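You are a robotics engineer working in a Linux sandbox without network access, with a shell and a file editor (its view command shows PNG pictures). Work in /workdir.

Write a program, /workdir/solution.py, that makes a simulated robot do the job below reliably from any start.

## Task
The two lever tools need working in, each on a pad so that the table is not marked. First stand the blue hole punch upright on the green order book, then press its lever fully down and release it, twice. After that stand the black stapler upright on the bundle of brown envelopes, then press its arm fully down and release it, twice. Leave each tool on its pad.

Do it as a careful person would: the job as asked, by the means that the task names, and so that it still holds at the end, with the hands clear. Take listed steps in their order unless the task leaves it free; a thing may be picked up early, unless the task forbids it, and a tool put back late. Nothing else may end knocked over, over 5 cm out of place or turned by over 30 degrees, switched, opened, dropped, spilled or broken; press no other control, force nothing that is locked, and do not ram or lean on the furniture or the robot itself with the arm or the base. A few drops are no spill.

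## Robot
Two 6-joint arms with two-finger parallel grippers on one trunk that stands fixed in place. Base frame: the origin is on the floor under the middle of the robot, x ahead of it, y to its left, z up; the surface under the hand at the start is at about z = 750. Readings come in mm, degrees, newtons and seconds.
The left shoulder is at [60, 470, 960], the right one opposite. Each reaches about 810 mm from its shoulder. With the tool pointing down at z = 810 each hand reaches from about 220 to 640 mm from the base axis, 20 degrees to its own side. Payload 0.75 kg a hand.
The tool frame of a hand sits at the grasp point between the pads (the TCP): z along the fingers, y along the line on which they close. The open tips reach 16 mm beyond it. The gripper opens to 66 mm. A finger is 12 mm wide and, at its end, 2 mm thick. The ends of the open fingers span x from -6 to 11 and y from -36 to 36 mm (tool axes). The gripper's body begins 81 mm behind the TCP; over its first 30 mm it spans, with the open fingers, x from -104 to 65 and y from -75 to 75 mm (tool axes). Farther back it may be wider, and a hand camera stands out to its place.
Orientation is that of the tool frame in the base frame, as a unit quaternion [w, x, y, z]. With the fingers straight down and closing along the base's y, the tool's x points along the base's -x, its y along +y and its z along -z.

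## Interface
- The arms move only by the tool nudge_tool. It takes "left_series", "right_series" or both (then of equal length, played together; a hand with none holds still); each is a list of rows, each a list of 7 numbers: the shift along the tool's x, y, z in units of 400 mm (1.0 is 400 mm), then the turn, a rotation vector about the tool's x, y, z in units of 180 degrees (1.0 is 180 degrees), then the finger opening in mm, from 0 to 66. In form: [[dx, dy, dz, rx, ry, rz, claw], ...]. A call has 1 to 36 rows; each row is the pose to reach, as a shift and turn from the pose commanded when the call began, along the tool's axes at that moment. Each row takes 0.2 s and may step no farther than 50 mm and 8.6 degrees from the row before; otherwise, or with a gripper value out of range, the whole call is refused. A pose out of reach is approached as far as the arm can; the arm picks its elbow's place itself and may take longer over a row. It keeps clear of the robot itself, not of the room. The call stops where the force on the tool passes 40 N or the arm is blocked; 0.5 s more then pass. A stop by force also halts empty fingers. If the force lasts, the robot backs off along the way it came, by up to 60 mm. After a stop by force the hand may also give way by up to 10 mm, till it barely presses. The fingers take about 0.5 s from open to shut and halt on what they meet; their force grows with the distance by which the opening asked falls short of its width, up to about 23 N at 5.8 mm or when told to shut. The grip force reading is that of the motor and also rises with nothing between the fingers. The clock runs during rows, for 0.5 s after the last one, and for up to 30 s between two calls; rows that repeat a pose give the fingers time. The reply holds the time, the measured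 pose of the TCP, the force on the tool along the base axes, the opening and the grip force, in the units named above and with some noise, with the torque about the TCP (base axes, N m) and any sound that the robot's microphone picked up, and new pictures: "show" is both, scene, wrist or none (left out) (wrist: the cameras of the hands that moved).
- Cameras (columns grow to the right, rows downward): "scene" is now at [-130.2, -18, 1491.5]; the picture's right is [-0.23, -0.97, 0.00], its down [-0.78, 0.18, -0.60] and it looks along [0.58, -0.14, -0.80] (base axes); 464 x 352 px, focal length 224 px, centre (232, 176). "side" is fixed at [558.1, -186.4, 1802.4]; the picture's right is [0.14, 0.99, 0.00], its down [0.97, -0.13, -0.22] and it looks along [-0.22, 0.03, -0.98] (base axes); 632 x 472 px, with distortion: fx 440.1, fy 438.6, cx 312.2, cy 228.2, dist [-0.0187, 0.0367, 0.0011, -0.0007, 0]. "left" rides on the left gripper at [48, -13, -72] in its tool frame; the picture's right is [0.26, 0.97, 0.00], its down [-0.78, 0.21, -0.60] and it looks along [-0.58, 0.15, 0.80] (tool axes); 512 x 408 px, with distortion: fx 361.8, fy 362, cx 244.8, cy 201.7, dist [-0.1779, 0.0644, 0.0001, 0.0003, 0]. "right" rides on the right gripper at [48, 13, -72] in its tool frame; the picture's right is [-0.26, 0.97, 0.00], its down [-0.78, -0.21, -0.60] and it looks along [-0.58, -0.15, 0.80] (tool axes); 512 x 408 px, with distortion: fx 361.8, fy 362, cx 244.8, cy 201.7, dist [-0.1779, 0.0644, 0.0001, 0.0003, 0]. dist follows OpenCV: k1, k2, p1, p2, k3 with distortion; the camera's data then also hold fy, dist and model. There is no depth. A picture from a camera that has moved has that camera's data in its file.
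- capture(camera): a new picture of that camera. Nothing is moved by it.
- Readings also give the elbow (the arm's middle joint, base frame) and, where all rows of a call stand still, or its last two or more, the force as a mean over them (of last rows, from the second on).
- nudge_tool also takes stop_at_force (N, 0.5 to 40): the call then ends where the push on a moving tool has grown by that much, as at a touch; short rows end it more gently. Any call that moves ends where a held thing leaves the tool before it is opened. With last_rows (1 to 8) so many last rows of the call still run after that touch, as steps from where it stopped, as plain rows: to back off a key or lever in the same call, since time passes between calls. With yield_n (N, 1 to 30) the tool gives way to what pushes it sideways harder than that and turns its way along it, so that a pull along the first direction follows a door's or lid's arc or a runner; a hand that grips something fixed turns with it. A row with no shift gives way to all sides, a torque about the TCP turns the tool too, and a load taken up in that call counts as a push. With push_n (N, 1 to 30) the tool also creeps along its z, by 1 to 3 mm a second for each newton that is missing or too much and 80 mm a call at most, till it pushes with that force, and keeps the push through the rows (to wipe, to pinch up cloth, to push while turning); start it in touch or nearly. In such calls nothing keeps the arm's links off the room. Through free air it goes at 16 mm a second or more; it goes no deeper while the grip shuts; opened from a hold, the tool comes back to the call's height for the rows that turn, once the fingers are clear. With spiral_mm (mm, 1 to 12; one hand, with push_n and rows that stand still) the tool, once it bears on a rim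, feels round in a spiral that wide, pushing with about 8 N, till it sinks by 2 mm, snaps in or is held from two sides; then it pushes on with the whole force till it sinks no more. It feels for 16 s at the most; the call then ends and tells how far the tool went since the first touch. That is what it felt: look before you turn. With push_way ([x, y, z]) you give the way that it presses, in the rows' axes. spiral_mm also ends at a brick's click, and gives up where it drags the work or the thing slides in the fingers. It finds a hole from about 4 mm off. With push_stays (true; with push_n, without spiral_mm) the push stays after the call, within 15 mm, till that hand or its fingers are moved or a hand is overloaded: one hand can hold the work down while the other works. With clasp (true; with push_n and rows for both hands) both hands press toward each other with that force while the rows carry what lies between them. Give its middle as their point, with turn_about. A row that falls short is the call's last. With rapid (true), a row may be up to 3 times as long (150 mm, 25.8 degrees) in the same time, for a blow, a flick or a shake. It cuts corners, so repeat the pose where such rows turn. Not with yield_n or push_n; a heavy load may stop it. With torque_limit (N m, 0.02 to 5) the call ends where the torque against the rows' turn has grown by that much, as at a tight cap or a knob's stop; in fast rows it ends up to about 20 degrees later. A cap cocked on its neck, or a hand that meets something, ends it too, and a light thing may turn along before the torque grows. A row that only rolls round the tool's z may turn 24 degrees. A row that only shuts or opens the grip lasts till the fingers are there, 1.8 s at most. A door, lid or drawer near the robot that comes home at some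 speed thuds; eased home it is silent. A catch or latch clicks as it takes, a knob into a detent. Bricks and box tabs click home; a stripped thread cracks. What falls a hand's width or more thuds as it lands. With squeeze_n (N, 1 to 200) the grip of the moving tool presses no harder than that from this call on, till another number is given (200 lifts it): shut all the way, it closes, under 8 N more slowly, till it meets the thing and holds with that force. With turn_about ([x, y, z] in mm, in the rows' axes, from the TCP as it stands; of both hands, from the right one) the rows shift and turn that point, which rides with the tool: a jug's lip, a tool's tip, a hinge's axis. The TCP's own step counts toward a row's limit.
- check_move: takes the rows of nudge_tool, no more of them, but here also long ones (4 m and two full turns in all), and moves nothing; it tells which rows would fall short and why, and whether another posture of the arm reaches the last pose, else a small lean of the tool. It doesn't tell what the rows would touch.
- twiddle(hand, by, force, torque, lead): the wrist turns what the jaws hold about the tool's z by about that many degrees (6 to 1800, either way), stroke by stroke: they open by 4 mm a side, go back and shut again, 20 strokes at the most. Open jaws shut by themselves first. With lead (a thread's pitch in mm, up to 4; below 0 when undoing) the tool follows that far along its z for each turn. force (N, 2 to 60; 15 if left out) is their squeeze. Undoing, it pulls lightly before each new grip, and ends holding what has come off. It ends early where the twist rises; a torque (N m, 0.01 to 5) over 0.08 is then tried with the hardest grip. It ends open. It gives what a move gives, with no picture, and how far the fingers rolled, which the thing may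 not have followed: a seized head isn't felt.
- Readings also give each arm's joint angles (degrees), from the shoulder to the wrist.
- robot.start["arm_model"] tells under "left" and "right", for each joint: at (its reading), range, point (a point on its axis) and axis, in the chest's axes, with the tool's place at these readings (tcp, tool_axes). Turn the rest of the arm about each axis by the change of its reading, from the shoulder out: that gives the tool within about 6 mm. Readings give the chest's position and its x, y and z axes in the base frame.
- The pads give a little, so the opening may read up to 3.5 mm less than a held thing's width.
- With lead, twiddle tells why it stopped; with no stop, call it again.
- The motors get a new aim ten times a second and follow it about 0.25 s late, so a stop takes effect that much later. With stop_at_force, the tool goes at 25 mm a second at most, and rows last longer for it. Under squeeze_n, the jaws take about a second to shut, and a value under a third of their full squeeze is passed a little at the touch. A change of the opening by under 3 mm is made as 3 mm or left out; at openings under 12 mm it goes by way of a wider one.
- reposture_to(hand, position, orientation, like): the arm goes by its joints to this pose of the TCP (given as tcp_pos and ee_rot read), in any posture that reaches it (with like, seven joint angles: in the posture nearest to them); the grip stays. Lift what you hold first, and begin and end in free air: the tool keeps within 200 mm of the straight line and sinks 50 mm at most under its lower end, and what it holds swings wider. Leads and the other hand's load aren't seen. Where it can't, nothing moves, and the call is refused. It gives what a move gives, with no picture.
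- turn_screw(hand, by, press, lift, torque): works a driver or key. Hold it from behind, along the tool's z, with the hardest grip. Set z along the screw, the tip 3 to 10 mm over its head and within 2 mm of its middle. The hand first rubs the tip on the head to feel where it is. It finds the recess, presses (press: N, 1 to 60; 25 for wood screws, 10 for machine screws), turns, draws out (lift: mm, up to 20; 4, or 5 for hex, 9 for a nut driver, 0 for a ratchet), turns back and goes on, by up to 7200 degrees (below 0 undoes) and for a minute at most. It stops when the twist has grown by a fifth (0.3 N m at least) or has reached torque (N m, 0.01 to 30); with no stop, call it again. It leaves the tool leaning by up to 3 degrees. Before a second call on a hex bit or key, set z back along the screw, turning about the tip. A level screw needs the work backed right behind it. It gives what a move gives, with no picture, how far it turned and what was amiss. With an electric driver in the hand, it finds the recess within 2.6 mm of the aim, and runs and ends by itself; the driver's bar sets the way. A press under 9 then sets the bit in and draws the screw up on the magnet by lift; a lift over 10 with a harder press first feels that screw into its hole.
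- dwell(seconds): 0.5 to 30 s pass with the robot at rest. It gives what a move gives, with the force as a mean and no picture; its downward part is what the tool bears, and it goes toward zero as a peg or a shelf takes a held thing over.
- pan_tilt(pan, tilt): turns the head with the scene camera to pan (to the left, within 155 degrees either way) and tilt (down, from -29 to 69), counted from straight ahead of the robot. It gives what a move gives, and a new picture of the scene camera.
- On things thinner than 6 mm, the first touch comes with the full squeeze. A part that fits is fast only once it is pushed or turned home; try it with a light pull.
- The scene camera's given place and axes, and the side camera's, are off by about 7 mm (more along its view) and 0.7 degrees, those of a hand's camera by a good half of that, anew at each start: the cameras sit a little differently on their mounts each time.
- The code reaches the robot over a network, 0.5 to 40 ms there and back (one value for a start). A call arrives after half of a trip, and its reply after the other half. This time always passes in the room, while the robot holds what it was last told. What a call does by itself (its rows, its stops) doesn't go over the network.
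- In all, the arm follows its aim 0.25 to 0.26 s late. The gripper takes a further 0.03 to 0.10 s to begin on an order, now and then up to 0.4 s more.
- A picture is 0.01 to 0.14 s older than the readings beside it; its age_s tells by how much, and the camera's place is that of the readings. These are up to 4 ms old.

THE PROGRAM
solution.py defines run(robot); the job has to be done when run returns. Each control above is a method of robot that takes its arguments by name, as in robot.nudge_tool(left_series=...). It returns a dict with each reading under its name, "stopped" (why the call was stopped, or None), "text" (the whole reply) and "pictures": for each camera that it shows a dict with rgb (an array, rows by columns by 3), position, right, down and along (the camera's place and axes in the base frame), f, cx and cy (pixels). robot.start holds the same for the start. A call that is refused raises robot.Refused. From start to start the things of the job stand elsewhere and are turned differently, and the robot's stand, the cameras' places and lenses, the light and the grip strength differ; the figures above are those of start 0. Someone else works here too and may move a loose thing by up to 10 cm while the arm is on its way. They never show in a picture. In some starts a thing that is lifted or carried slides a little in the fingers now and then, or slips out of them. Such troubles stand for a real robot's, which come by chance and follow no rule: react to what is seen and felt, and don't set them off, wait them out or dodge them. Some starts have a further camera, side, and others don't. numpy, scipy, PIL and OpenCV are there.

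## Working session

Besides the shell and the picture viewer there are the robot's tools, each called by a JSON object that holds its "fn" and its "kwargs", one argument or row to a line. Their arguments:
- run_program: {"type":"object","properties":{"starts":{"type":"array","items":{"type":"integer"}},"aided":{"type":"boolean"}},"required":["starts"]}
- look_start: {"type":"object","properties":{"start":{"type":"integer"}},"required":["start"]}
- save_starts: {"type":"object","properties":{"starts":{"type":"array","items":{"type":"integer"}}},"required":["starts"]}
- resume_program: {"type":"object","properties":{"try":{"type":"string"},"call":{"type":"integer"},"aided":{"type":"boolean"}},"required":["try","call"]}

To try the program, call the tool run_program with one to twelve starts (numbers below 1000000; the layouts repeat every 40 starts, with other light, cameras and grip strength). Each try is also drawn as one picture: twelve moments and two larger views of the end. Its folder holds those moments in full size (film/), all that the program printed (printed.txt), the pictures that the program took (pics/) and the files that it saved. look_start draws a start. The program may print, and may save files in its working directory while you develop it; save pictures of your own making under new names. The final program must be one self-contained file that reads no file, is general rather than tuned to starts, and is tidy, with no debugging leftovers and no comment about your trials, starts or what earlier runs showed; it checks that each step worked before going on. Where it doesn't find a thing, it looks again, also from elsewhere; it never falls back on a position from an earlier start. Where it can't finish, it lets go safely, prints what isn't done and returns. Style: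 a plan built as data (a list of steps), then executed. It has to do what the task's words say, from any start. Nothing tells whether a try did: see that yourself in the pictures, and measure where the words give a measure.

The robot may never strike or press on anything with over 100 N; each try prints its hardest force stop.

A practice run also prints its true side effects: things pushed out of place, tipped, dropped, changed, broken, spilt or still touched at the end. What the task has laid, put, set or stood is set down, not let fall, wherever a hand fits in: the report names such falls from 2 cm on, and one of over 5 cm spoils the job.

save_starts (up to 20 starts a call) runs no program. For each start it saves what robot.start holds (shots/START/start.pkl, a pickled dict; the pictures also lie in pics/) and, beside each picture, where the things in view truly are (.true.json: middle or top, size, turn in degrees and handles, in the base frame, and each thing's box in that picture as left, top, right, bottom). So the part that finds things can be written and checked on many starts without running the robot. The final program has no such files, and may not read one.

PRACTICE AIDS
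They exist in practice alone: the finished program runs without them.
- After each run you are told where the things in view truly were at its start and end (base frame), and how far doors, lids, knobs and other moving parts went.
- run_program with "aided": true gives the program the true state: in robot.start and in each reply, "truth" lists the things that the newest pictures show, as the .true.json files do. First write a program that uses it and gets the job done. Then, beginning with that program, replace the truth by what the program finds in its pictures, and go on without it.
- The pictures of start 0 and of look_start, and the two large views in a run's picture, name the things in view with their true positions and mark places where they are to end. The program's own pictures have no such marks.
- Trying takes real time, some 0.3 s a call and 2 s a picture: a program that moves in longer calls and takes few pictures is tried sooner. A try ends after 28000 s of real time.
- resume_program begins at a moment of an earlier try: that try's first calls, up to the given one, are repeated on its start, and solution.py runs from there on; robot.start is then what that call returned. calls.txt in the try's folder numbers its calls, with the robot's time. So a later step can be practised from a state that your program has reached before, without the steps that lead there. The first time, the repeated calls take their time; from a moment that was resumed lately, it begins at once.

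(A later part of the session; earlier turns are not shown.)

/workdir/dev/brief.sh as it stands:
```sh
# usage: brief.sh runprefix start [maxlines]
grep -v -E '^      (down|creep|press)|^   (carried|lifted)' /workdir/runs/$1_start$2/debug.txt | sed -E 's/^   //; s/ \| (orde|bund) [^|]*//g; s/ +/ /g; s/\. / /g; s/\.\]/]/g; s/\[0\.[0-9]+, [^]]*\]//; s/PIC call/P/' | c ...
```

```bash
cd /workdir && cp dev/solution_v6_final.py solution.py && md5sum solution.py && wc -l solution.py src/*.py && cd dev && sh brief.sh 037 2057 | head -80
```

```text
882d054538097aac441ee64b7e1f4ce0  solution.py
  1628 solution.py
    89 src/a_geo.py
   144 src/b_things.py
   255 src/c_vision.py
    82 src/d2_scene.py
   128 src/d_arm.py
   251 src/e_plan.py
   199 src/f_motion.py
   495 src/g_job.py
    46 src/x_exp.py
    36 src/y_knock.py
    34 src/z_debug.py
  3387 total
P 3 3.5 ['scene'] hole 455,151,769 97 t0| stap 246,387,766 169 t0
survey hole punch [462 149 97 750] 0.86 1.0
survey stapler [255 -5 132 750] 0.59 0.78
survey order book [652 331 -31 750] 0.87 1.0
survey bundle of envelopes [400 494 54 750] 0.64 1.0
done: find the tools and the pads
P 7 ['left'] hole 455,151,769 97 t0| stap 246,387,766 169 t0
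look order book [655 334 -28 750] 0.91  0.67
P 10 ['left'] hole 455,151,769 97 t0| stap 246,387,766 169 t0
look hole punch [447 151 98 750] 0.84  1.0
glance order book [647 331 -28 750] 0.86 0.81
P 13 ['left'] hole 455,151,769 97 t0| stap 246,387,766 169 t0
look hole punch [451 154 98 750] 0.76  0.87
plan left 156 33 -75 [652 333 151 763] 3.6 [-14 45 90 -64 69 55] [ 5 42 91 -95 53 53] z [13 13 13 19 26 29]
P 20 ['left'] hole 455,151,769 97 t0| stap 246,387,766 169 t0
close 42 [-1 3 -0] 0.33 0.45
closed 19.2 [-3.1 -0.2 -0.4]
P 33 49.3 ['scene'] hole 508,203,804 116 t19| stap 246,387,766 169 t0
pad [-22 -33 180 0] 0.42 0.42 0.32
P 35 54.2 ['scene'] hole 663,334,817 155 t13| stap 246,387,766 169 t0
pad [ -0 -1 178 0] 0.79 0.79 0.56
set [634.8 364.6 845.6] [1.6 1.4 6.2] 7.7 8.5
P 51 ['left'] hole 662,336,782 153 t0| stap 246,387,766 169 t0
look hole punch [659 335 154 763] 0.81  1.0
glance order book [655 332 -30 750] 0.87 0.57
inspect [652 333 -30 750] 0 0 margin 10 off [ 6 2 184 13]
done: stand the hole punch on the order book
P 54 ['left'] hole 662,336,782 153 t0| stap 246,387,766 169 t0
look hole punch [661 338 153 763] 0.75  0.69
glance order book [653 334 -30 750] 0.48 0.34
!! call 74 nudge_tool 96.3 ['heard: thud'] 
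pressed 20.1 -17.9 18.3 24.4 25 True
done: press the hole punch a first time
P 83 ['left'] hole 664,336,782 153 t0| stap 246,387,766 169 t0
look hole punch [664 335 153 763] 0.75  0.68
glance order book [653 333 -30 750] 0.49 0.34
!! call 102 nudge_tool 125.9 ['heard: thud'] 
pressed 19.9 -18.0 18.1 23.9 26 True
done: press the hole punch a second time
P 112 ['left'] hole 666,335,782 153 t0| stap 246,387,766 169 t0
look bundle of envelopes [406 497 53 750] 0.86  0.73
P 115 ['left'] hole 666,335,782 153 t0| stap 246,387,766 169 t0
look stapler [258 33 135 750] 0.13  0.9
look stapler [138 -85 90 750] 0.43  0.51
P 118 ['left'] hole 666,335,782 153 t0| stap 246,387,766 169 t0
look stapler [ 178 -126 108 750] 0.0  0.05
look stapler [ 194 -206 84 750] 0.0  0.19
P 121 ['left'] hole 666,335,782 153 t0| stap 246,387,766 169 t0
look stapler [145 -87 90 750] 0.35  0.44
look stapler [145 -87 90 750] 0.35  0.44
plan left 180 75 180 [406 495 53 764] 3.8 [ -81 44 76 -3 45 -170] [ 10 21 112 -12 59 -36] z [26 13 13 13 13 13 13 13 13 13 18 32 32 32 32]
setback (stand the stapler on the envelopes): the fingers met something on their way
P 131 164.3 ['scene'] hole 666,335,782 153 t0| stap 246,387,766 169 t0
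survey hole punch [686 343 153 750] 0.77 1.0
survey stapler [255 -12 -45 750] 0.61 0.71
survey order book [657 332 -30 750] 0.83 0.69
survey bundle of envelopes [403 495 54 750] 0.65 1.0
P 135 ['right'] hole 666,335,782 153 t0| stap 246,387,766 169 t0
lie [(array([244., -51., 152., 750]), 0.21), (array([232., -62., -33., 750]), 0.15), (array([287., -57., -99., 750]), 0.12)]
P 138 ['right'] hole 666,335,782 153 t0| stap 246,387,766 169 t0
lie [(array([320., 36., -24., 750]), 0.0), (array([193., -82., -43., 750]), 0.0), (array([186., -78., 139., 750]), 0.0)]
setback (stand the stapler on the envelopes): the stapler isn't seen where it was
P 142 190.7 ['scene'] hole 666,335,782 153 t0| stap 246,387,766 169 t0
survey hole punch [685 343 153 750] 0.78 1.0
survey stapler [256 -12 -45 750] 0.61 0.72
survey order book [657 331 -30 750] 0.82 0.69
survey bundle of envelopes [403 495 54 750] 0.64 1.0
P 145 207.8 ['scene'] hole 666,335,782 153 t0| stap 246,387,766 169 t0
survey stapler [248 7 -42 750] 0.66 0.7
P 146 216.3 ['scene'] hole 666,335,782 153 t0| stap 246,387,766 169 t0
survey stapler [ 700 108 -133 750] 0.36 1.0
P 147 224.2 ['scene'] hole 666,335,782 153 t0| stap 246,387,766 169 t0
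survey stapler [245 389 170 750] 0.47 0.64
P 154 ['left'] hole 666,335,782 153 t0| stap 246,387,766 169 t0
survey stapler [243 383 169 750] 0.82 0.63
P 157 ['left'] hole 666,335,782 153 t0| stap 246,387,766 169 t0
lie [(array([240., 388., 169., 750]), 0.83), (array([260., 394., 169., 750]), 0.39), (array([256., 394., -11., 750]), 0.37)]
P 160 ['left'] hole 666,335,782 153 t0| stap 246,387,766 169 t0
look stapler [246 384 169 750] 0.56  1.0
glance bundle of envelopes [409 494 54 750] 0.09 0.1
```

```bash
cd /workdir && cat src/b_things.py src/c_vision.py src/d2_scene.py
```

```text
# ---------------------------------------------------------------- the things

def slab(x0, x1, y0, y1, z0, z1, radius, bevel):
    """Corners of a box with rounded uprights and a bevelled top."""
    centres = [(x1 - radius, y1 - radius), (x0 + radius, y1 - radius),
               (x0 + radius, y0 + radius), (x1 - radius, y0 + radius)]
    return np.array([[x + r * math.cos(a), y + r * math.sin(a), z]
                     for r, z in ((radius, z0), (radius, z1 - bevel), (radius - bevel, z1))
                     for k, (x, y) in enumerate(centres)
                     for a in np.radians(90 * k + np.arange(0, 91, 30))])


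def punch_shape():
    ribs = [lattice((-half, half), (y,), (top - thick, top)) for half, y, top, thick in
            ((54, 31, 39, 3), (54, 16, 51, 7), (54, -4, 61.5, 8), (54, -24, 68, 8), (53.5, -44, 73, 8),
             (28, -48, 73, 8))]
    lever = [np.vstack(ribs[k:k + n]) for k, n in ((0, 2), (1, 2), (2, 2), (3, 3))]
    return [slab(-57.5, 57.5, -52.5, 52.5, 1, 15.5, 7, 2), slab(-52.5, 52.5, 0, 45, 15.5, 37, 4, 2)] + lever


def stapler_shape():
    sections = ((-68, 11.5, 45, 53), (-56, 16, 43.5, 57), (-35, 17, 41.5, 58), (0, 17, 37.5, 55.5),
                (35, 17, 34, 49), (66, 17, 30.5, 41), (71.5, 12, 30, 37))
    arm = [[x, sign * y, z] for x, half, low, top in sections for sign in (-1, 1) for y, z in
           ((half - 2, low), (half, low + 3), (half, max(low + 3, top - 6.5)), (0.7 * half, top))]
    return [slab(-75, 75, -19, 19, 1, 7.5, 12, 3), slab(43, 66.5, -15, 15, 7.5, 32, 3, 0), np.array(arm)]


def fallen_stapler_shape(sign):
    """On its side, with its base that way along y. Shadow and the magazine fill the gap under its arm."""
    gap = np.vstack([lattice((-64,), (-9, 9), (7, 45)), lattice((45,), (-9, 9), (7, 33))])
    return [part @ about(0, -90 * sign) + [0, 29 * sign, 19] for part in stapler_shape() + [gap]]


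@dataclass(frozen=True, eq=False)
class Thing:
    name: str
    size: tuple             # along its own x, y and z
    parts: list             # convex point sets that make up its outline
    symmetry: int           # the turn after which its outline is the same
    stamp: tuple = ()       # where it bears a red stamp
    blue_top: tuple = ()    # points that look blue while it stands upright
    slender: bool = False   # its two ends look alike in a view along it

    def solid(self, pose):
        return placed(np.vstack(self.parts), pose)


def top_layer(x, y, z):
    return [lattice((-x / 2, x / 2), (-y / 2, y / 2), (z - 4, z))]


BOOK = Thing("order book", (150, 210, 13), top_layer(150, 210, 13), 180)
ENVELOPES = Thing("bundle of envelopes", (221, 111, 14), top_layer(221, 111, 14), 180, stamp=(82, 32))
PUNCH = Thing("hole punch", (115, 105, 73), punch_shape(), 360,
              blue_top=tuple((x, y, z) for x in (-35, 0, 35) for y, z in ((16, 51), (-4, 61.5), (-24, 68), (-38, 72))))
STAPLER = Thing("stapler", (150, 38, 58), stapler_shape(), 360, slender=True)
THINGS = (PUNCH, STAPLER, BOOK, ENVELOPES)
FALLEN_STAPLERS = {sign: Thing("fallen stapler", (150, 58, 38), fallen_stapler_shape(sign), 360) for sign in (1, -1)}


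@dataclass(frozen=True, eq=False)
class Grip:
    """A pose of the hand on a thing, in the thing's own frame."""
    point: tuple
    heading: float
    pitch: float
    roll: float
    level_pitch: float      # the hand's pitch at which the thing hangs level
    cost: float
    slide: float = 0        # by how much the thing works out of the fingers as it is lifted
    tip: float = 0          # by how much it is tipped about its x axis, on the edge under the grip, once it is down

    def on(self, pose, pitch=None, tipped=0):
        """The hand's pose for a pose of the thing; tipped is the share of the tip that has been done."""
        x, y, z = self.point
        Q, R = about(0, tipped * self.tip), aimed(self.heading, self.pitch if pitch is None else pitch, self.roll)
        return placed([x, y, 0] + z * Q[:, 2], pose), about(2, pose[2]) @ Q @ R


def punch_grips():
    """The punch is too wide for the jaws, so its lever is pinched: at the front, a corner or a side.

    Where the hand is steeper than the lever, the punch tilts by as much as it is lifted.
    """
    places = ((0, (0, -32, 68), 14.5), (20, (14, -33, 68), 14.5), (40, (30, -30, 67), 14.5),
              (65, (40, -21, 63.5), 16.5), (90, (40, -17, 62), 18))     # slant, point, slope of the lever
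    grips = []
    for (slant, point, slope), sign, roll in itertools.product(places, (1, -1), (90, -90)):
        R = about(0, -slope) @ aimed(90 + sign * slant, 0, roll)
        heading, level = math.degrees(math.atan2(R[1, 2], R[0, 2])), -math.degrees(math.asin(R[2, 2]))
        twist = math.degrees(to_rotvec(aimed(heading, level, 0).T @ R)[2])
        grips += [Grip((sign * point[0], *point[1:]), heading, pitch, twist, level,
                       cost=slant / 50 + (pitch - level) / 25, slide=(pitch - 5) / 3)
                  for pitch in (17, 24, 33, 44, 54, 64) if slant or sign > 0]
    return grips


def stapler_grips():
    """The stapler is taken across its arm, with the hand upright or leaning along it.

    A hand that leans far takes it off its middle, which keeps the hand's camera clear of its end.
    """
    steep = (90, 75, 65, 55, 47, 40)
    ways = ((0, 0, 2, steep[:4]), (180, 0, 2, steep), (0, 0, -6, (43, 32)), (180, 0, 8, (32,)),
            (0, 180, 2, steep), (180, 180, 2, steep))       # heading, roll, x, pitches
    return [Grip((x, 0, 43), heading, pitch, roll, pitch, (90 - pitch) / 80 + roll / 900 + abs(x - 2) / 7)
            for heading, roll, x, pitches in ways for pitch in pitches]


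def fallen_stapler_grips(sign):
    """A stapler on its side is pinched from above by its base plate, and tipped back onto that."""
    return [Grip((-8, 25 * sign, 39), heading, pitch, roll, pitch, (90 - pitch) / 40, tip=-48 * sign)
            for heading, pitch, roll in itertools.product((0, 180), (88, 78, 68, 58), (0, 180))]


@dataclass(frozen=True, eq=False)
class Tool:
    """How a lever tool is held and worked. Points are in the thing's own frame."""
    thing: Thing
    pad: Thing
    weight: float           # in the measure of ARM_WEIGHT
    grips: list
    hover: tuple            # by how much it is carried over other things, and over the bare table
    landing_tilts: tuple    # by how much it may lean as it is set down
    opening: float          # of the fingers before the grip
    held_width: tuple       # least and greatest opening while it is held
    press_point: tuple
    stroke: tuple           # the way that the press point goes
    press_opening: float
    press_force: float      # N; safely more than its spring takes


PUNCH_TOOL = Tool(PUNCH, BOOK, weight=0.93, grips=punch_grips(), hover=(16, 13), landing_tilts=(0, 7, 14),
                  opening=54, held_width=(4, 16),
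                  press_point=(0, -32, 70.5), stroke=(0, -7, -18.5), press_opening=0, press_force=18)
STAPLER_TOOL = Tool(STAPLER, ENVELOPES, weight=0.61, grips=stapler_grips(), hover=(18, 13), landing_tilts=(0,),
                    opening=66, held_width=(26, 42),
                    press_point=(-30, 0, 57.5), stroke=(-4, 0, -14), press_opening=13, press_force=12)
TOOLS = (PUNCH_TOOL, STAPLER_TOOL)
FALLEN = {STAPLER_TOOL: [       # how a tool is handled for each way that it may have fallen
    replace(STAPLER_TOOL, thing=thing, grips=fallen_stapler_grips(sign), opening=28, held_width=(3, 14))
    for sign, thing in FALLEN_STAPLERS.items()]}

# ---------------------------------------------------------------- seeing

def sample(image, uv):
    """The image's values at an array of points."""
    grid = uv.astype(np.float32, copy=False).reshape(-1, uv.shape[-2], 2)
    return cv2.remap(image, grid, None, cv2.INTER_LINEAR).reshape(uv.shape[:-1] + image.shape[2:])


@dataclass
class Camera:
    """A camera's place as well as it is known."""
    eye: np.ndarray
    axes: np.ndarray
    slope: np.ndarray       # how its shift and turn depend on the robot's faults
    allowed: np.ndarray     # the shift and turn that have been allowed for
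    doubt: np.ndarray       # the covariance of what may be left


class View:
    """A picture without distortion, with a map for each thing of how much the pixels look like it."""

    def __init__(self, picture, find_camera, arm=None):
        self.find_camera, self.camera = find_camera, find_camera()
        self.known = set()      # the things that have been found in it
        self.undistort(picture, *((1, 24) if arm else (2, 0)))
        if arm:
            for sign in (-1, 1):
                finger = np.vstack([lattice((-11, 11), sign * (arm.width / 2 + np.array([-5, 7])), (21,)),
                                    lattice((-22, 22), sign * (arm.width / 2 + np.array([-6, 42])), (-35,))])
                self.hide(arm.p + finger @ arm.R.T)
        self.classify(close_up=arm is not None)
        if self.camera.eye[2] > PLATFORM_TOP:
            pixels = np.dstack(np.indices(self.clear.shape)[::-1])
            self.clear[self.ground(pixels, PLATFORM_TOP)[..., 0] < PLATFORM_FRONT + 8] = 0

    def undistort(self, picture, zoom, border):
        rgb = picture["rgb"]
        rows, columns = rgb.shape[:2]
        self.f = picture["f"] * zoom
        self.centre = np.array([picture["cx"], picture["cy"]]) * zoom + border
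        lens = np.array([[picture["f"], 0, picture["cx"]],
                         [0, picture.get("fy", picture["f"]), picture["cy"]], [0, 0, 1.0]])
        ideal = np.array([[self.f, 0, self.centre[0]], [0, self.f, self.centre[1]], [0, 0, 1]])
        u, v = cv2.initUndistortRectifyMap(lens, np.array(picture.get("dist", np.zeros(5)), float), None, ideal,
                                           (columns * zoom + 2 * border, rows * zoom + 2 * border), cv2.CV_32F)
        self.rgb = cv2.remap(cv2.GaussianBlur(rgb.astype(np.float32), (0, 0), 0.6), u, v, cv2.INTER_LINEAR,
                             borderMode=cv2.BORDER_REPLICATE)
        self.clear = ((u > 1) & (u < columns - 2) & (v > 1) & (v < rows - 2)).astype(np.uint8)

    def classify(self, close_up):
        """Colours are judged against the table's wood and the greys in view, which takes out exposure and cast."""
        r, g, b = np.moveaxis(self.rgb + 8, 2, 0)
        r = r + ramp(r, 248, 258) * np.maximum(g * (g / b) ** 0.45 - r, 0)      # restores red that is clipped
        warm, light = np.log(r / b), np.log(r + g + b)
        wood = (warm > 0.35) & (r > g) & (g > b) & (r > 70)
        if wood.sum() < 500:
            wood = self.clear > 0
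        wood_warm = float(np.median(warm[wood]))
        greys = warm[(np.abs(warm - wood_warm + 0.8) < 0.35) & (g < 1.2 * r)]
        cast = float(np.clip(np.median(greys) if len(greys) else 0, wood_warm - 0.92, wood_warm - 0.62))
        r, b, warm = r * math.exp(-cast / 2), b * math.exp(cast / 2), warm - cast
        yellow = np.maximum(r, g) - b
        yellow /= max(float(np.median(yellow[wood])), 20)
        light -= float(np.median(light[wood]))
        green = ramp(np.log(g / r), 0.03, 0.17) * ramp(np.log(g / b), 0.05, 0.19) * ramp(np.log(g / b), 1.25, 0.95)
        if close_up:
            glare = cv2.morphologyEx(ramp(light, -0.3, 0.0), cv2.MORPH_OPEN, np.ones((15, 15), np.uint8))
            dull = ramp(yellow, 0.55, 0.15) + np.minimum(ramp(warm, 0.5, 0.15), ramp(yellow, 0.7, 0.4))
            dark = 0.5 * dull * (1 - glare) * (1 - green)
        else:
            dark = ramp(yellow, 0.8, 0.35) * ramp(light, 0.05, -0.3) * (1 - green)
        exposed = ramp(light, -0.9, -0.5) * ramp(g, 268, 256)
        self.wood = np.maximum(ramp(warm, 0.2, 0.35) * ramp(light, -1.0, -0.7) * (1 - green), ramp(g, 238, 250))
        self.backdrop = np.maximum(ramp(warm, 0.12, 0.3), green)
        self.blue = ramp(warm, 0.02, -0.15)
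        self.red = ramp(np.log(r * b / g ** 2) - float(np.median(np.log(r * b / g ** 2)[wood])), 0.2, 0.45)
        self.evidence = {
            BOOK: green,
            ENVELOPES: 1.5 * ramp(warm, 0.82, 0.34) * ramp(warm, 0.15, 0.3) * exposed * (1 - green),
            PUNCH: np.maximum(dark, ramp(warm, 0.05, -0.1) * (1 - green)),
            **dict.fromkeys([STAPLER, *FALLEN_STAPLERS.values()], dark * ramp(warm, -0.45, -0.25))}

    def hide(self, points, error=None):
        hull = cv2.convexHull(np.clip(self.project(points, error), -5e3, 5e3).astype(np.int32))
        cv2.fillConvexPoly(self.clear, hull, 0)

    def project(self, points, error=None):
        """Pixels of points; error is the shift and turn by which the camera is off its assumed place."""
        eye, axes = self.camera.eye, self.camera.axes
        seen = (points - eye) @ axes if error is None else (points - eye - error[:3]) @ (from_rotvec(error[3:]) @ axes)
        return seen[..., :2] / np.maximum(seen[..., 2:], 5) * self.f + self.centre

    def ground(self, uv, z):
        """Where the rays through pixels meet the level z; far ahead for those that don't."""
        eye, rays = self.camera.eye, np.insert((uv - self.centre) / self.f, 2, 1, axis=-1) @ self.camera.axes.T
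        return np.where(rays[..., 2:] < -0.01, eye + rays * (z - eye[2]) / np.minimum(rays[..., 2:], -0.01), 1e5)

    def scale(self, point):
        """Pixels to a millimetre at a point."""
        return self.f / max(math.dist(point, self.camera.eye), 100)

    def hide_thing(self, thing, sighting):
        points = thing.solid(sighting.pose)
        self.hide(points + 0.08 * (points - points.mean(0)), sighting.error)


def outline(view, thing, pose, error=None, gap=4):
    """Points of the thing that lie on its outline in the view, and the outward normals there."""
    hulls = []
    for part in thing.parts:
        uv = view.project(placed(part, pose), error)
        order = cv2.convexHull(uv.astype(np.float32), returnPoints=False)[:, 0]
        edge = np.roll(uv[order], -1, 0) - uv[order]
        length = np.linalg.norm(edge, axis=1) + 1e-9
        hulls.append((part[order], uv[order], length, np.c_[edge[:, 1], -edge[:, 0]] / length[:, None]))
    points, normals = [], []
    for k, (corners, uv, length, normal) in enumerate(hulls):
        way = np.r_[0, np.cumsum(length)]
        at = np.arange(gap / 2, way[-1], max(gap, way[-1] / 400))
        i = np.searchsorted(way, at) - 1
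        j = (i + 1) % len(corners)
        share = ((at - way[i]) / length[i])[:, None]
        outside = uv[i] * (1 - share) + uv[j] * share + 2.5 * normal[i]
        free = np.ones(len(at), bool)
        for _, other, _, other_normal in hulls[:k] + hulls[k + 1:]:
            free &= (outside @ other_normal.T - (other * other_normal).sum(1)).max(1) > 0
        points.append((corners[i] * (1 - share) + corners[j] * share)[free])
        normals.append(normal[i][free])
    return np.vstack(points), np.vstack(normals)


def find_edges(view, thing, uv, normals, reach, band=4):
    """For each outline point: how far out the thing's edge lies, how distinct it is, and whether it is in view."""
    steps = np.arange(-reach - band, reach + band + 1)
    lines = uv[:, None] + normals[:, None] * steps[None, :, None]
    n = 2 * reach + 1
    total = np.c_[np.zeros(len(uv)), np.cumsum(sample(view.evidence[thing], lines), 1)]
    drop = (total[:, band:band + n] - total[:, :n] - total[:, 2 * band + 1:] + total[:, band + 1:band + 1 + n]) / band
    colour = sample(view.rgb, lines)
    sharp = (np.linalg.norm(colour[:, band + 1:band + 1 + n] - colour[:, band - 1:band - 1 + n], axis=2)
             / (colour[:, band:band + n].sum(2) / 6 + 60))
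    sharp /= sharp.max(1, keepdims=True) + 0.1
    clear = sample(view.clear, lines)[:, band:band + n] > 0
    score = np.maximum(drop, 0) * (0.15 + sharp) * np.exp(-0.5 * (steps[band:band + n] / (0.8 * reach)) ** 2) * clear
    row, best = np.arange(len(uv)), np.clip(score.argmax(1), 1, n - 2)
    before, peak, after = (score[row, best + k] for k in (-1, 0, 1))
    offset = best - reach + np.clip(0.5 * (before - after) / np.minimum(before - 2 * peak + after, -1e-6), -1, 1)
    seen = clear[:, reach]
    return offset, np.clip(drop[row, best], 0, 1) * (seen & clear[row, best - 1] & clear[row, best + 1]), seen


@dataclass
class Sighting:
    pose: np.ndarray
    match: float            # how well the outline lies on distinct edges, 0 to 1
    seen: float             # the share of the outline that is in view
    camera: Camera
    error: np.ndarray       # of the camera's place
    reading: np.ndarray     # x, y, yaw and the camera's error as the edges alone have them
    spread: np.ndarray      # the covariance of that


def fit(view, thing, pose):
    """Pull the thing's outline onto the edges in the view, correcting the camera's place along with it."""
    z, prior = pose[3], np.r_[pose[:3], np.zeros(6)]
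    slack = np.diag(1 / np.repeat([200, 60, 200, 0.5], [2, 1, 3, 3]) ** 2)
    stiffness = slack.copy()
    stiffness[3:, 3:] = np.linalg.inv(view.camera.doubt)
    state = prior.copy()
    for reach in (30, 22)[:2 * (view.scale(origin(pose)) > 1.4)] + (16, 12, 8, 6, 4, 4):
        points, normals = outline(view, thing, np.r_[state[:3], z], state[3:])

        def pixels(s):
            return view.project(placed(points, np.r_[s[:3], z]), s[3:])

        uv = pixels(state)
        offset, weight, seen = find_edges(view, thing, uv, normals, reach)
        slope = np.stack([((pixels(state + nudge) - uv) * normals).sum(1) / nudge.sum()
                          for nudge in np.diag([0.1] * 6 + [1e-3] * 3)], 1)
        scale, miss = reach / 4, offset
        for leniency in (3, 1, 1, 1, 1):
            w = weight / (1 + (miss / (scale * leniency)) ** 2) / (2 * scale) ** 2
            firmness = slope.T @ (slope * w[:, None])
            change = np.linalg.solve(firmness + stiffness, slope.T @ (w * offset) - stiffness @ (state - prior))
            miss = offset - slope @ change
        state = state + change
    pose, error = np.r_[state[:2], wrap(state[2]), z], state[3:]
    spread = np.linalg.inv(firmness + slack)
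    reading = np.r_[pose[:3], error] + spread @ slope.T @ (w * miss)
    if len(thing.parts) > 1:
        weight = weight * sample(view.backdrop, pixels(state) + 7 * normals)
    match = (weight * np.exp(-0.5 * (miss / 2) ** 2)).sum() / max(seen.sum(), 0.6 * len(seen))
    match = match * surface_match(view, thing, pose, error) - 0.005 * error @ stiffness[3:, 3:] @ error
    return Sighting(pose, match, seen.mean(), view.camera, error, reading, spread)


def surface_match(view, thing, pose, error):
    """Whether what lies inside the outline looks like the thing, 0 to 1."""
    def values(image, points):
        return sample(image, view.project(placed(points, pose), error))

    if len(thing.parts) > 1:
        body = np.vstack([part.mean(0) + share * (part - part.mean(0))
                          for part in thing.parts for share in (0.3, 0.55, 0.8)])
    else:
        body = lattice(np.linspace(-0.42, 0.42, 9), np.linspace(-0.42, 0.42, 9), (1,)) * thing.size
    clear = values(view.clear, body)
    match = min(1, (values(view.evidence[thing], body) * clear).sum() / max(clear.sum(), 1) / 0.7)
    if thing.blue_top:
        clear = values(view.clear, thing.blue_top) > 0
        match *= np.median(values(view.blue, thing.blue_top)[clear]) if clear.sum() > 2 else 0.7
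    if thing.stamp:     # pale wood may have the paper's colour, but it has no stamp and often ends at the table's edge
        grid = lattice(np.linspace(-1, 1, 9), np.linspace(-1, 1, 5), (0,))
        around = grid[np.abs(grid).max(1) == 1] * (np.array(thing.size) / 2 + 30)
        match *= ramp(((1 - values(view.wood, around)) * values(view.clear, around)).mean(), 0.6, 0.1)
        patch = lattice((-10, 0, 10), (-10, 0, 10), thing.size[2:])
        corners = np.vstack([patch + sign * np.r_[thing.stamp, 0] for sign in (1, -1)])
        match *= 0.5 + 0.5 * max(values(view.red, corners).max(), 0.6 * (1 - values(view.clear, corners).min()))
    return match


def scan(view, thing, centre, radius, yaws):
    """For each yaw, the pose near the centre at which the outline has the most contrast, with that contrast."""
    scale = view.scale(centre)
    blurred = cv2.GaussianBlur(np.where(view.clear > 0, view.evidence[thing] - 0.5, 0).astype(np.float32),
                               (0, 0), 3 * scale)
    span = np.arange(-radius, radius + 1, 8)
    shifts = lattice(span, span, (0,))
    found = []
    for yaw in yaws:
        pose = np.array([centre[0], centre[1], yaw, centre[2]])
        points, normals = outline(view, thing, pose, gap=12 * scale)
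        uv = view.project(placed(points, pose) + shifts[:, None])
        contrast = (sample(blurred, uv - 6 * scale * normals) - sample(blurred, uv + 6 * scale * normals)).mean(1)
        pose[:2] += shifts[contrast.argmax(), :2]
        found.append((contrast.max(), pose))
    return found


def search(view, thing, centres, radius, yaws=None, tries=6):
    """Sightings of the thing around the given places, the best first."""
    if yaws is None:
        yaws = np.arange(0, thing.symmetry, 12)
    found = [hit for centre in centres for hit in scan(view, thing, centre, radius, yaws)]
    starts = []
    for _, pose in sorted(found, key=lambda hit: -hit[0]):
        if len(starts) < tries and all(math.dist(pose[:2], other[:2]) > 40
                                       or abs(wrap(pose[2] - other[2], thing.symmetry)) > 30 for other in starts):
            starts.append(pose)
    sightings = [fit(view, thing, pose) for pose in starts]
    if thing.symmetry == 360:
        sightings.append(fit(view, thing, max(sightings, key=lambda sighting: sighting.match).pose + [0, 0, 180, 0]))
    return sorted(sightings, key=lambda sighting: -sighting.match)



# ---------------------------------------------------------------- keeping track

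def robust_solution(groups, weights, certain):
    """Least squares over weighted groups of equations (rows, values), in which a group that disagrees loses its say."""
    for tolerance in (16, 8, 4, 4, 4, 4):
        rows, values = (np.concatenate([certain[k]] + [w * group[k] for w, group in zip(weights, groups)])
                        for k in (0, 1))
        covariance = np.linalg.inv(rows.T @ rows)
        solution = covariance @ (rows.T @ values)
        weights = np.array([1 / (1 + ((a @ solution - b) ** 2).mean() / tolerance) for a, b in groups])
    return solution, covariance


class Scene:
    """Where the things are, and how the robot is off its readings: both are solved from all sightings together.

    The robot's faults are the shift and turn (radians) of each camera on its mount and the offsets of the joints.
    """
    FAULTS = {"scene": slice(0, 6), "left": slice(6, 18), "right": slice(18, 30)}
    USUAL = np.r_[4, 4, 6, [0.008] * 3, np.tile([2.5, 2.5, 4, 0.005, 0.005, 0.005, 1, 0.5, 0.6, 2.7, 1.5, 2.5], 2)]
    JITTER = np.diag(np.r_[1, 1, 0.5, [1] * 3, [0.003] * 3] ** 2)       # of a sighting's reading, beyond its spread
    CREEP = np.array([1, 1, 0.5])       # of a thing that seems to stay put between two sightings

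    def __init__(self):
        self.poses = {}
        self.faults, self.covariance = np.zeros(len(self.USUAL)), np.diag(self.USUAL ** 2)
        self.records = []               # thing, sighting, and the number of its previous sighting in that place
        self.latest = {}                # the number of the last sighting of each thing that has been left alone since

    def joint_offsets(self, side):
        return self.faults[self.FAULTS[side]][6:]

    def camera(self, name, picture, angles=None):
        """The camera that took a picture; angles are the joint readings of the arm that bears it."""
        u, _, vt = np.linalg.svd(np.c_[picture["right"], picture["down"], picture["along"]])

        def place(faults):
            own = faults[self.FAULTS[name]]
            eye, axes = picture["position"] + u @ vt @ own[:3], u @ vt @ from_rotvec(own[3:6])
            if angles is None:
                return eye, axes
            (p0, p1), (R0, R1), _, _ = forward(name, np.array([angles, angles + own[6:]]))
            return p1 + R1 @ R0.T @ (eye - p0), R1 @ R0.T @ axes

        eye, axes = place(self.faults)
        nudged = [place(self.faults + nudge) for nudge in 1e-4 * np.eye(len(self.faults))]
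        slope = np.array([np.r_[e - eye, to_rotvec(a @ axes.T)] for e, a in nudged]).T / 1e-4
        doubt = slope @ self.covariance @ slope.T + 4 * self.JITTER[3:, 3:]
        return Camera(eye, axes, slope, slope @ self.faults, doubt)

    def assume(self, thing, pose):
        """Take a thing to be at a pose where it hasn't been sighted; None if its place is unknown."""
        self.latest.pop(thing, None)
        self.poses.pop(thing, None)
        if pose is not None:
            self.poses[thing] = pose

    def learn(self, thing, sighting):
        """Add a sighting, and solve anew."""
        stayed = thing in self.latest and same_place(self.records[self.latest[thing]][1].pose, sighting.pose, 70)
        self.records.append((thing, sighting, self.latest[thing] if stayed else None))
        self.latest[thing] = len(self.records) - 1
        count = len(self.faults)
        unknowns = np.eye(count + 3 * len(self.records))        # the faults, then a correction to each sighted pose
        faults, corrections = unknowns[:count], unknowns[count:].reshape(len(self.records), 3, -1)
        groups, weights = [], []
        for correction, (_, now, previous) in zip(corrections, self.records):
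            whiten = np.linalg.inv(np.linalg.cholesky(16 * now.spread + self.JITTER))
            groups.append((whiten @ np.vstack([correction, now.camera.slope @ faults]),
                           whiten @ (now.reading - np.r_[now.pose[:3], -now.camera.allowed])))
            weights.append(1)
            if previous is not None:
                x, y, yaw, _ = self.records[previous][1].pose - now.pose
                gap = [x, y, wrap(yaw, 180)] / self.CREEP
                groups.append(((correction - corrections[previous]) / self.CREEP[:, None], gap))
                weights.append(1 / max(1, np.linalg.norm(gap)))     # a wide gap may mean that the thing was moved
        solution, covariance = robust_solution(groups, weights, (faults / self.USUAL[:, None], np.zeros(count)))
        self.faults, self.covariance = solution[:count], covariance[:count, :count]
        for sighted, number in self.latest.items():
            self.poses[sighted] = self.records[number][1].pose + np.r_[corrections[number] @ solution, 0]
```

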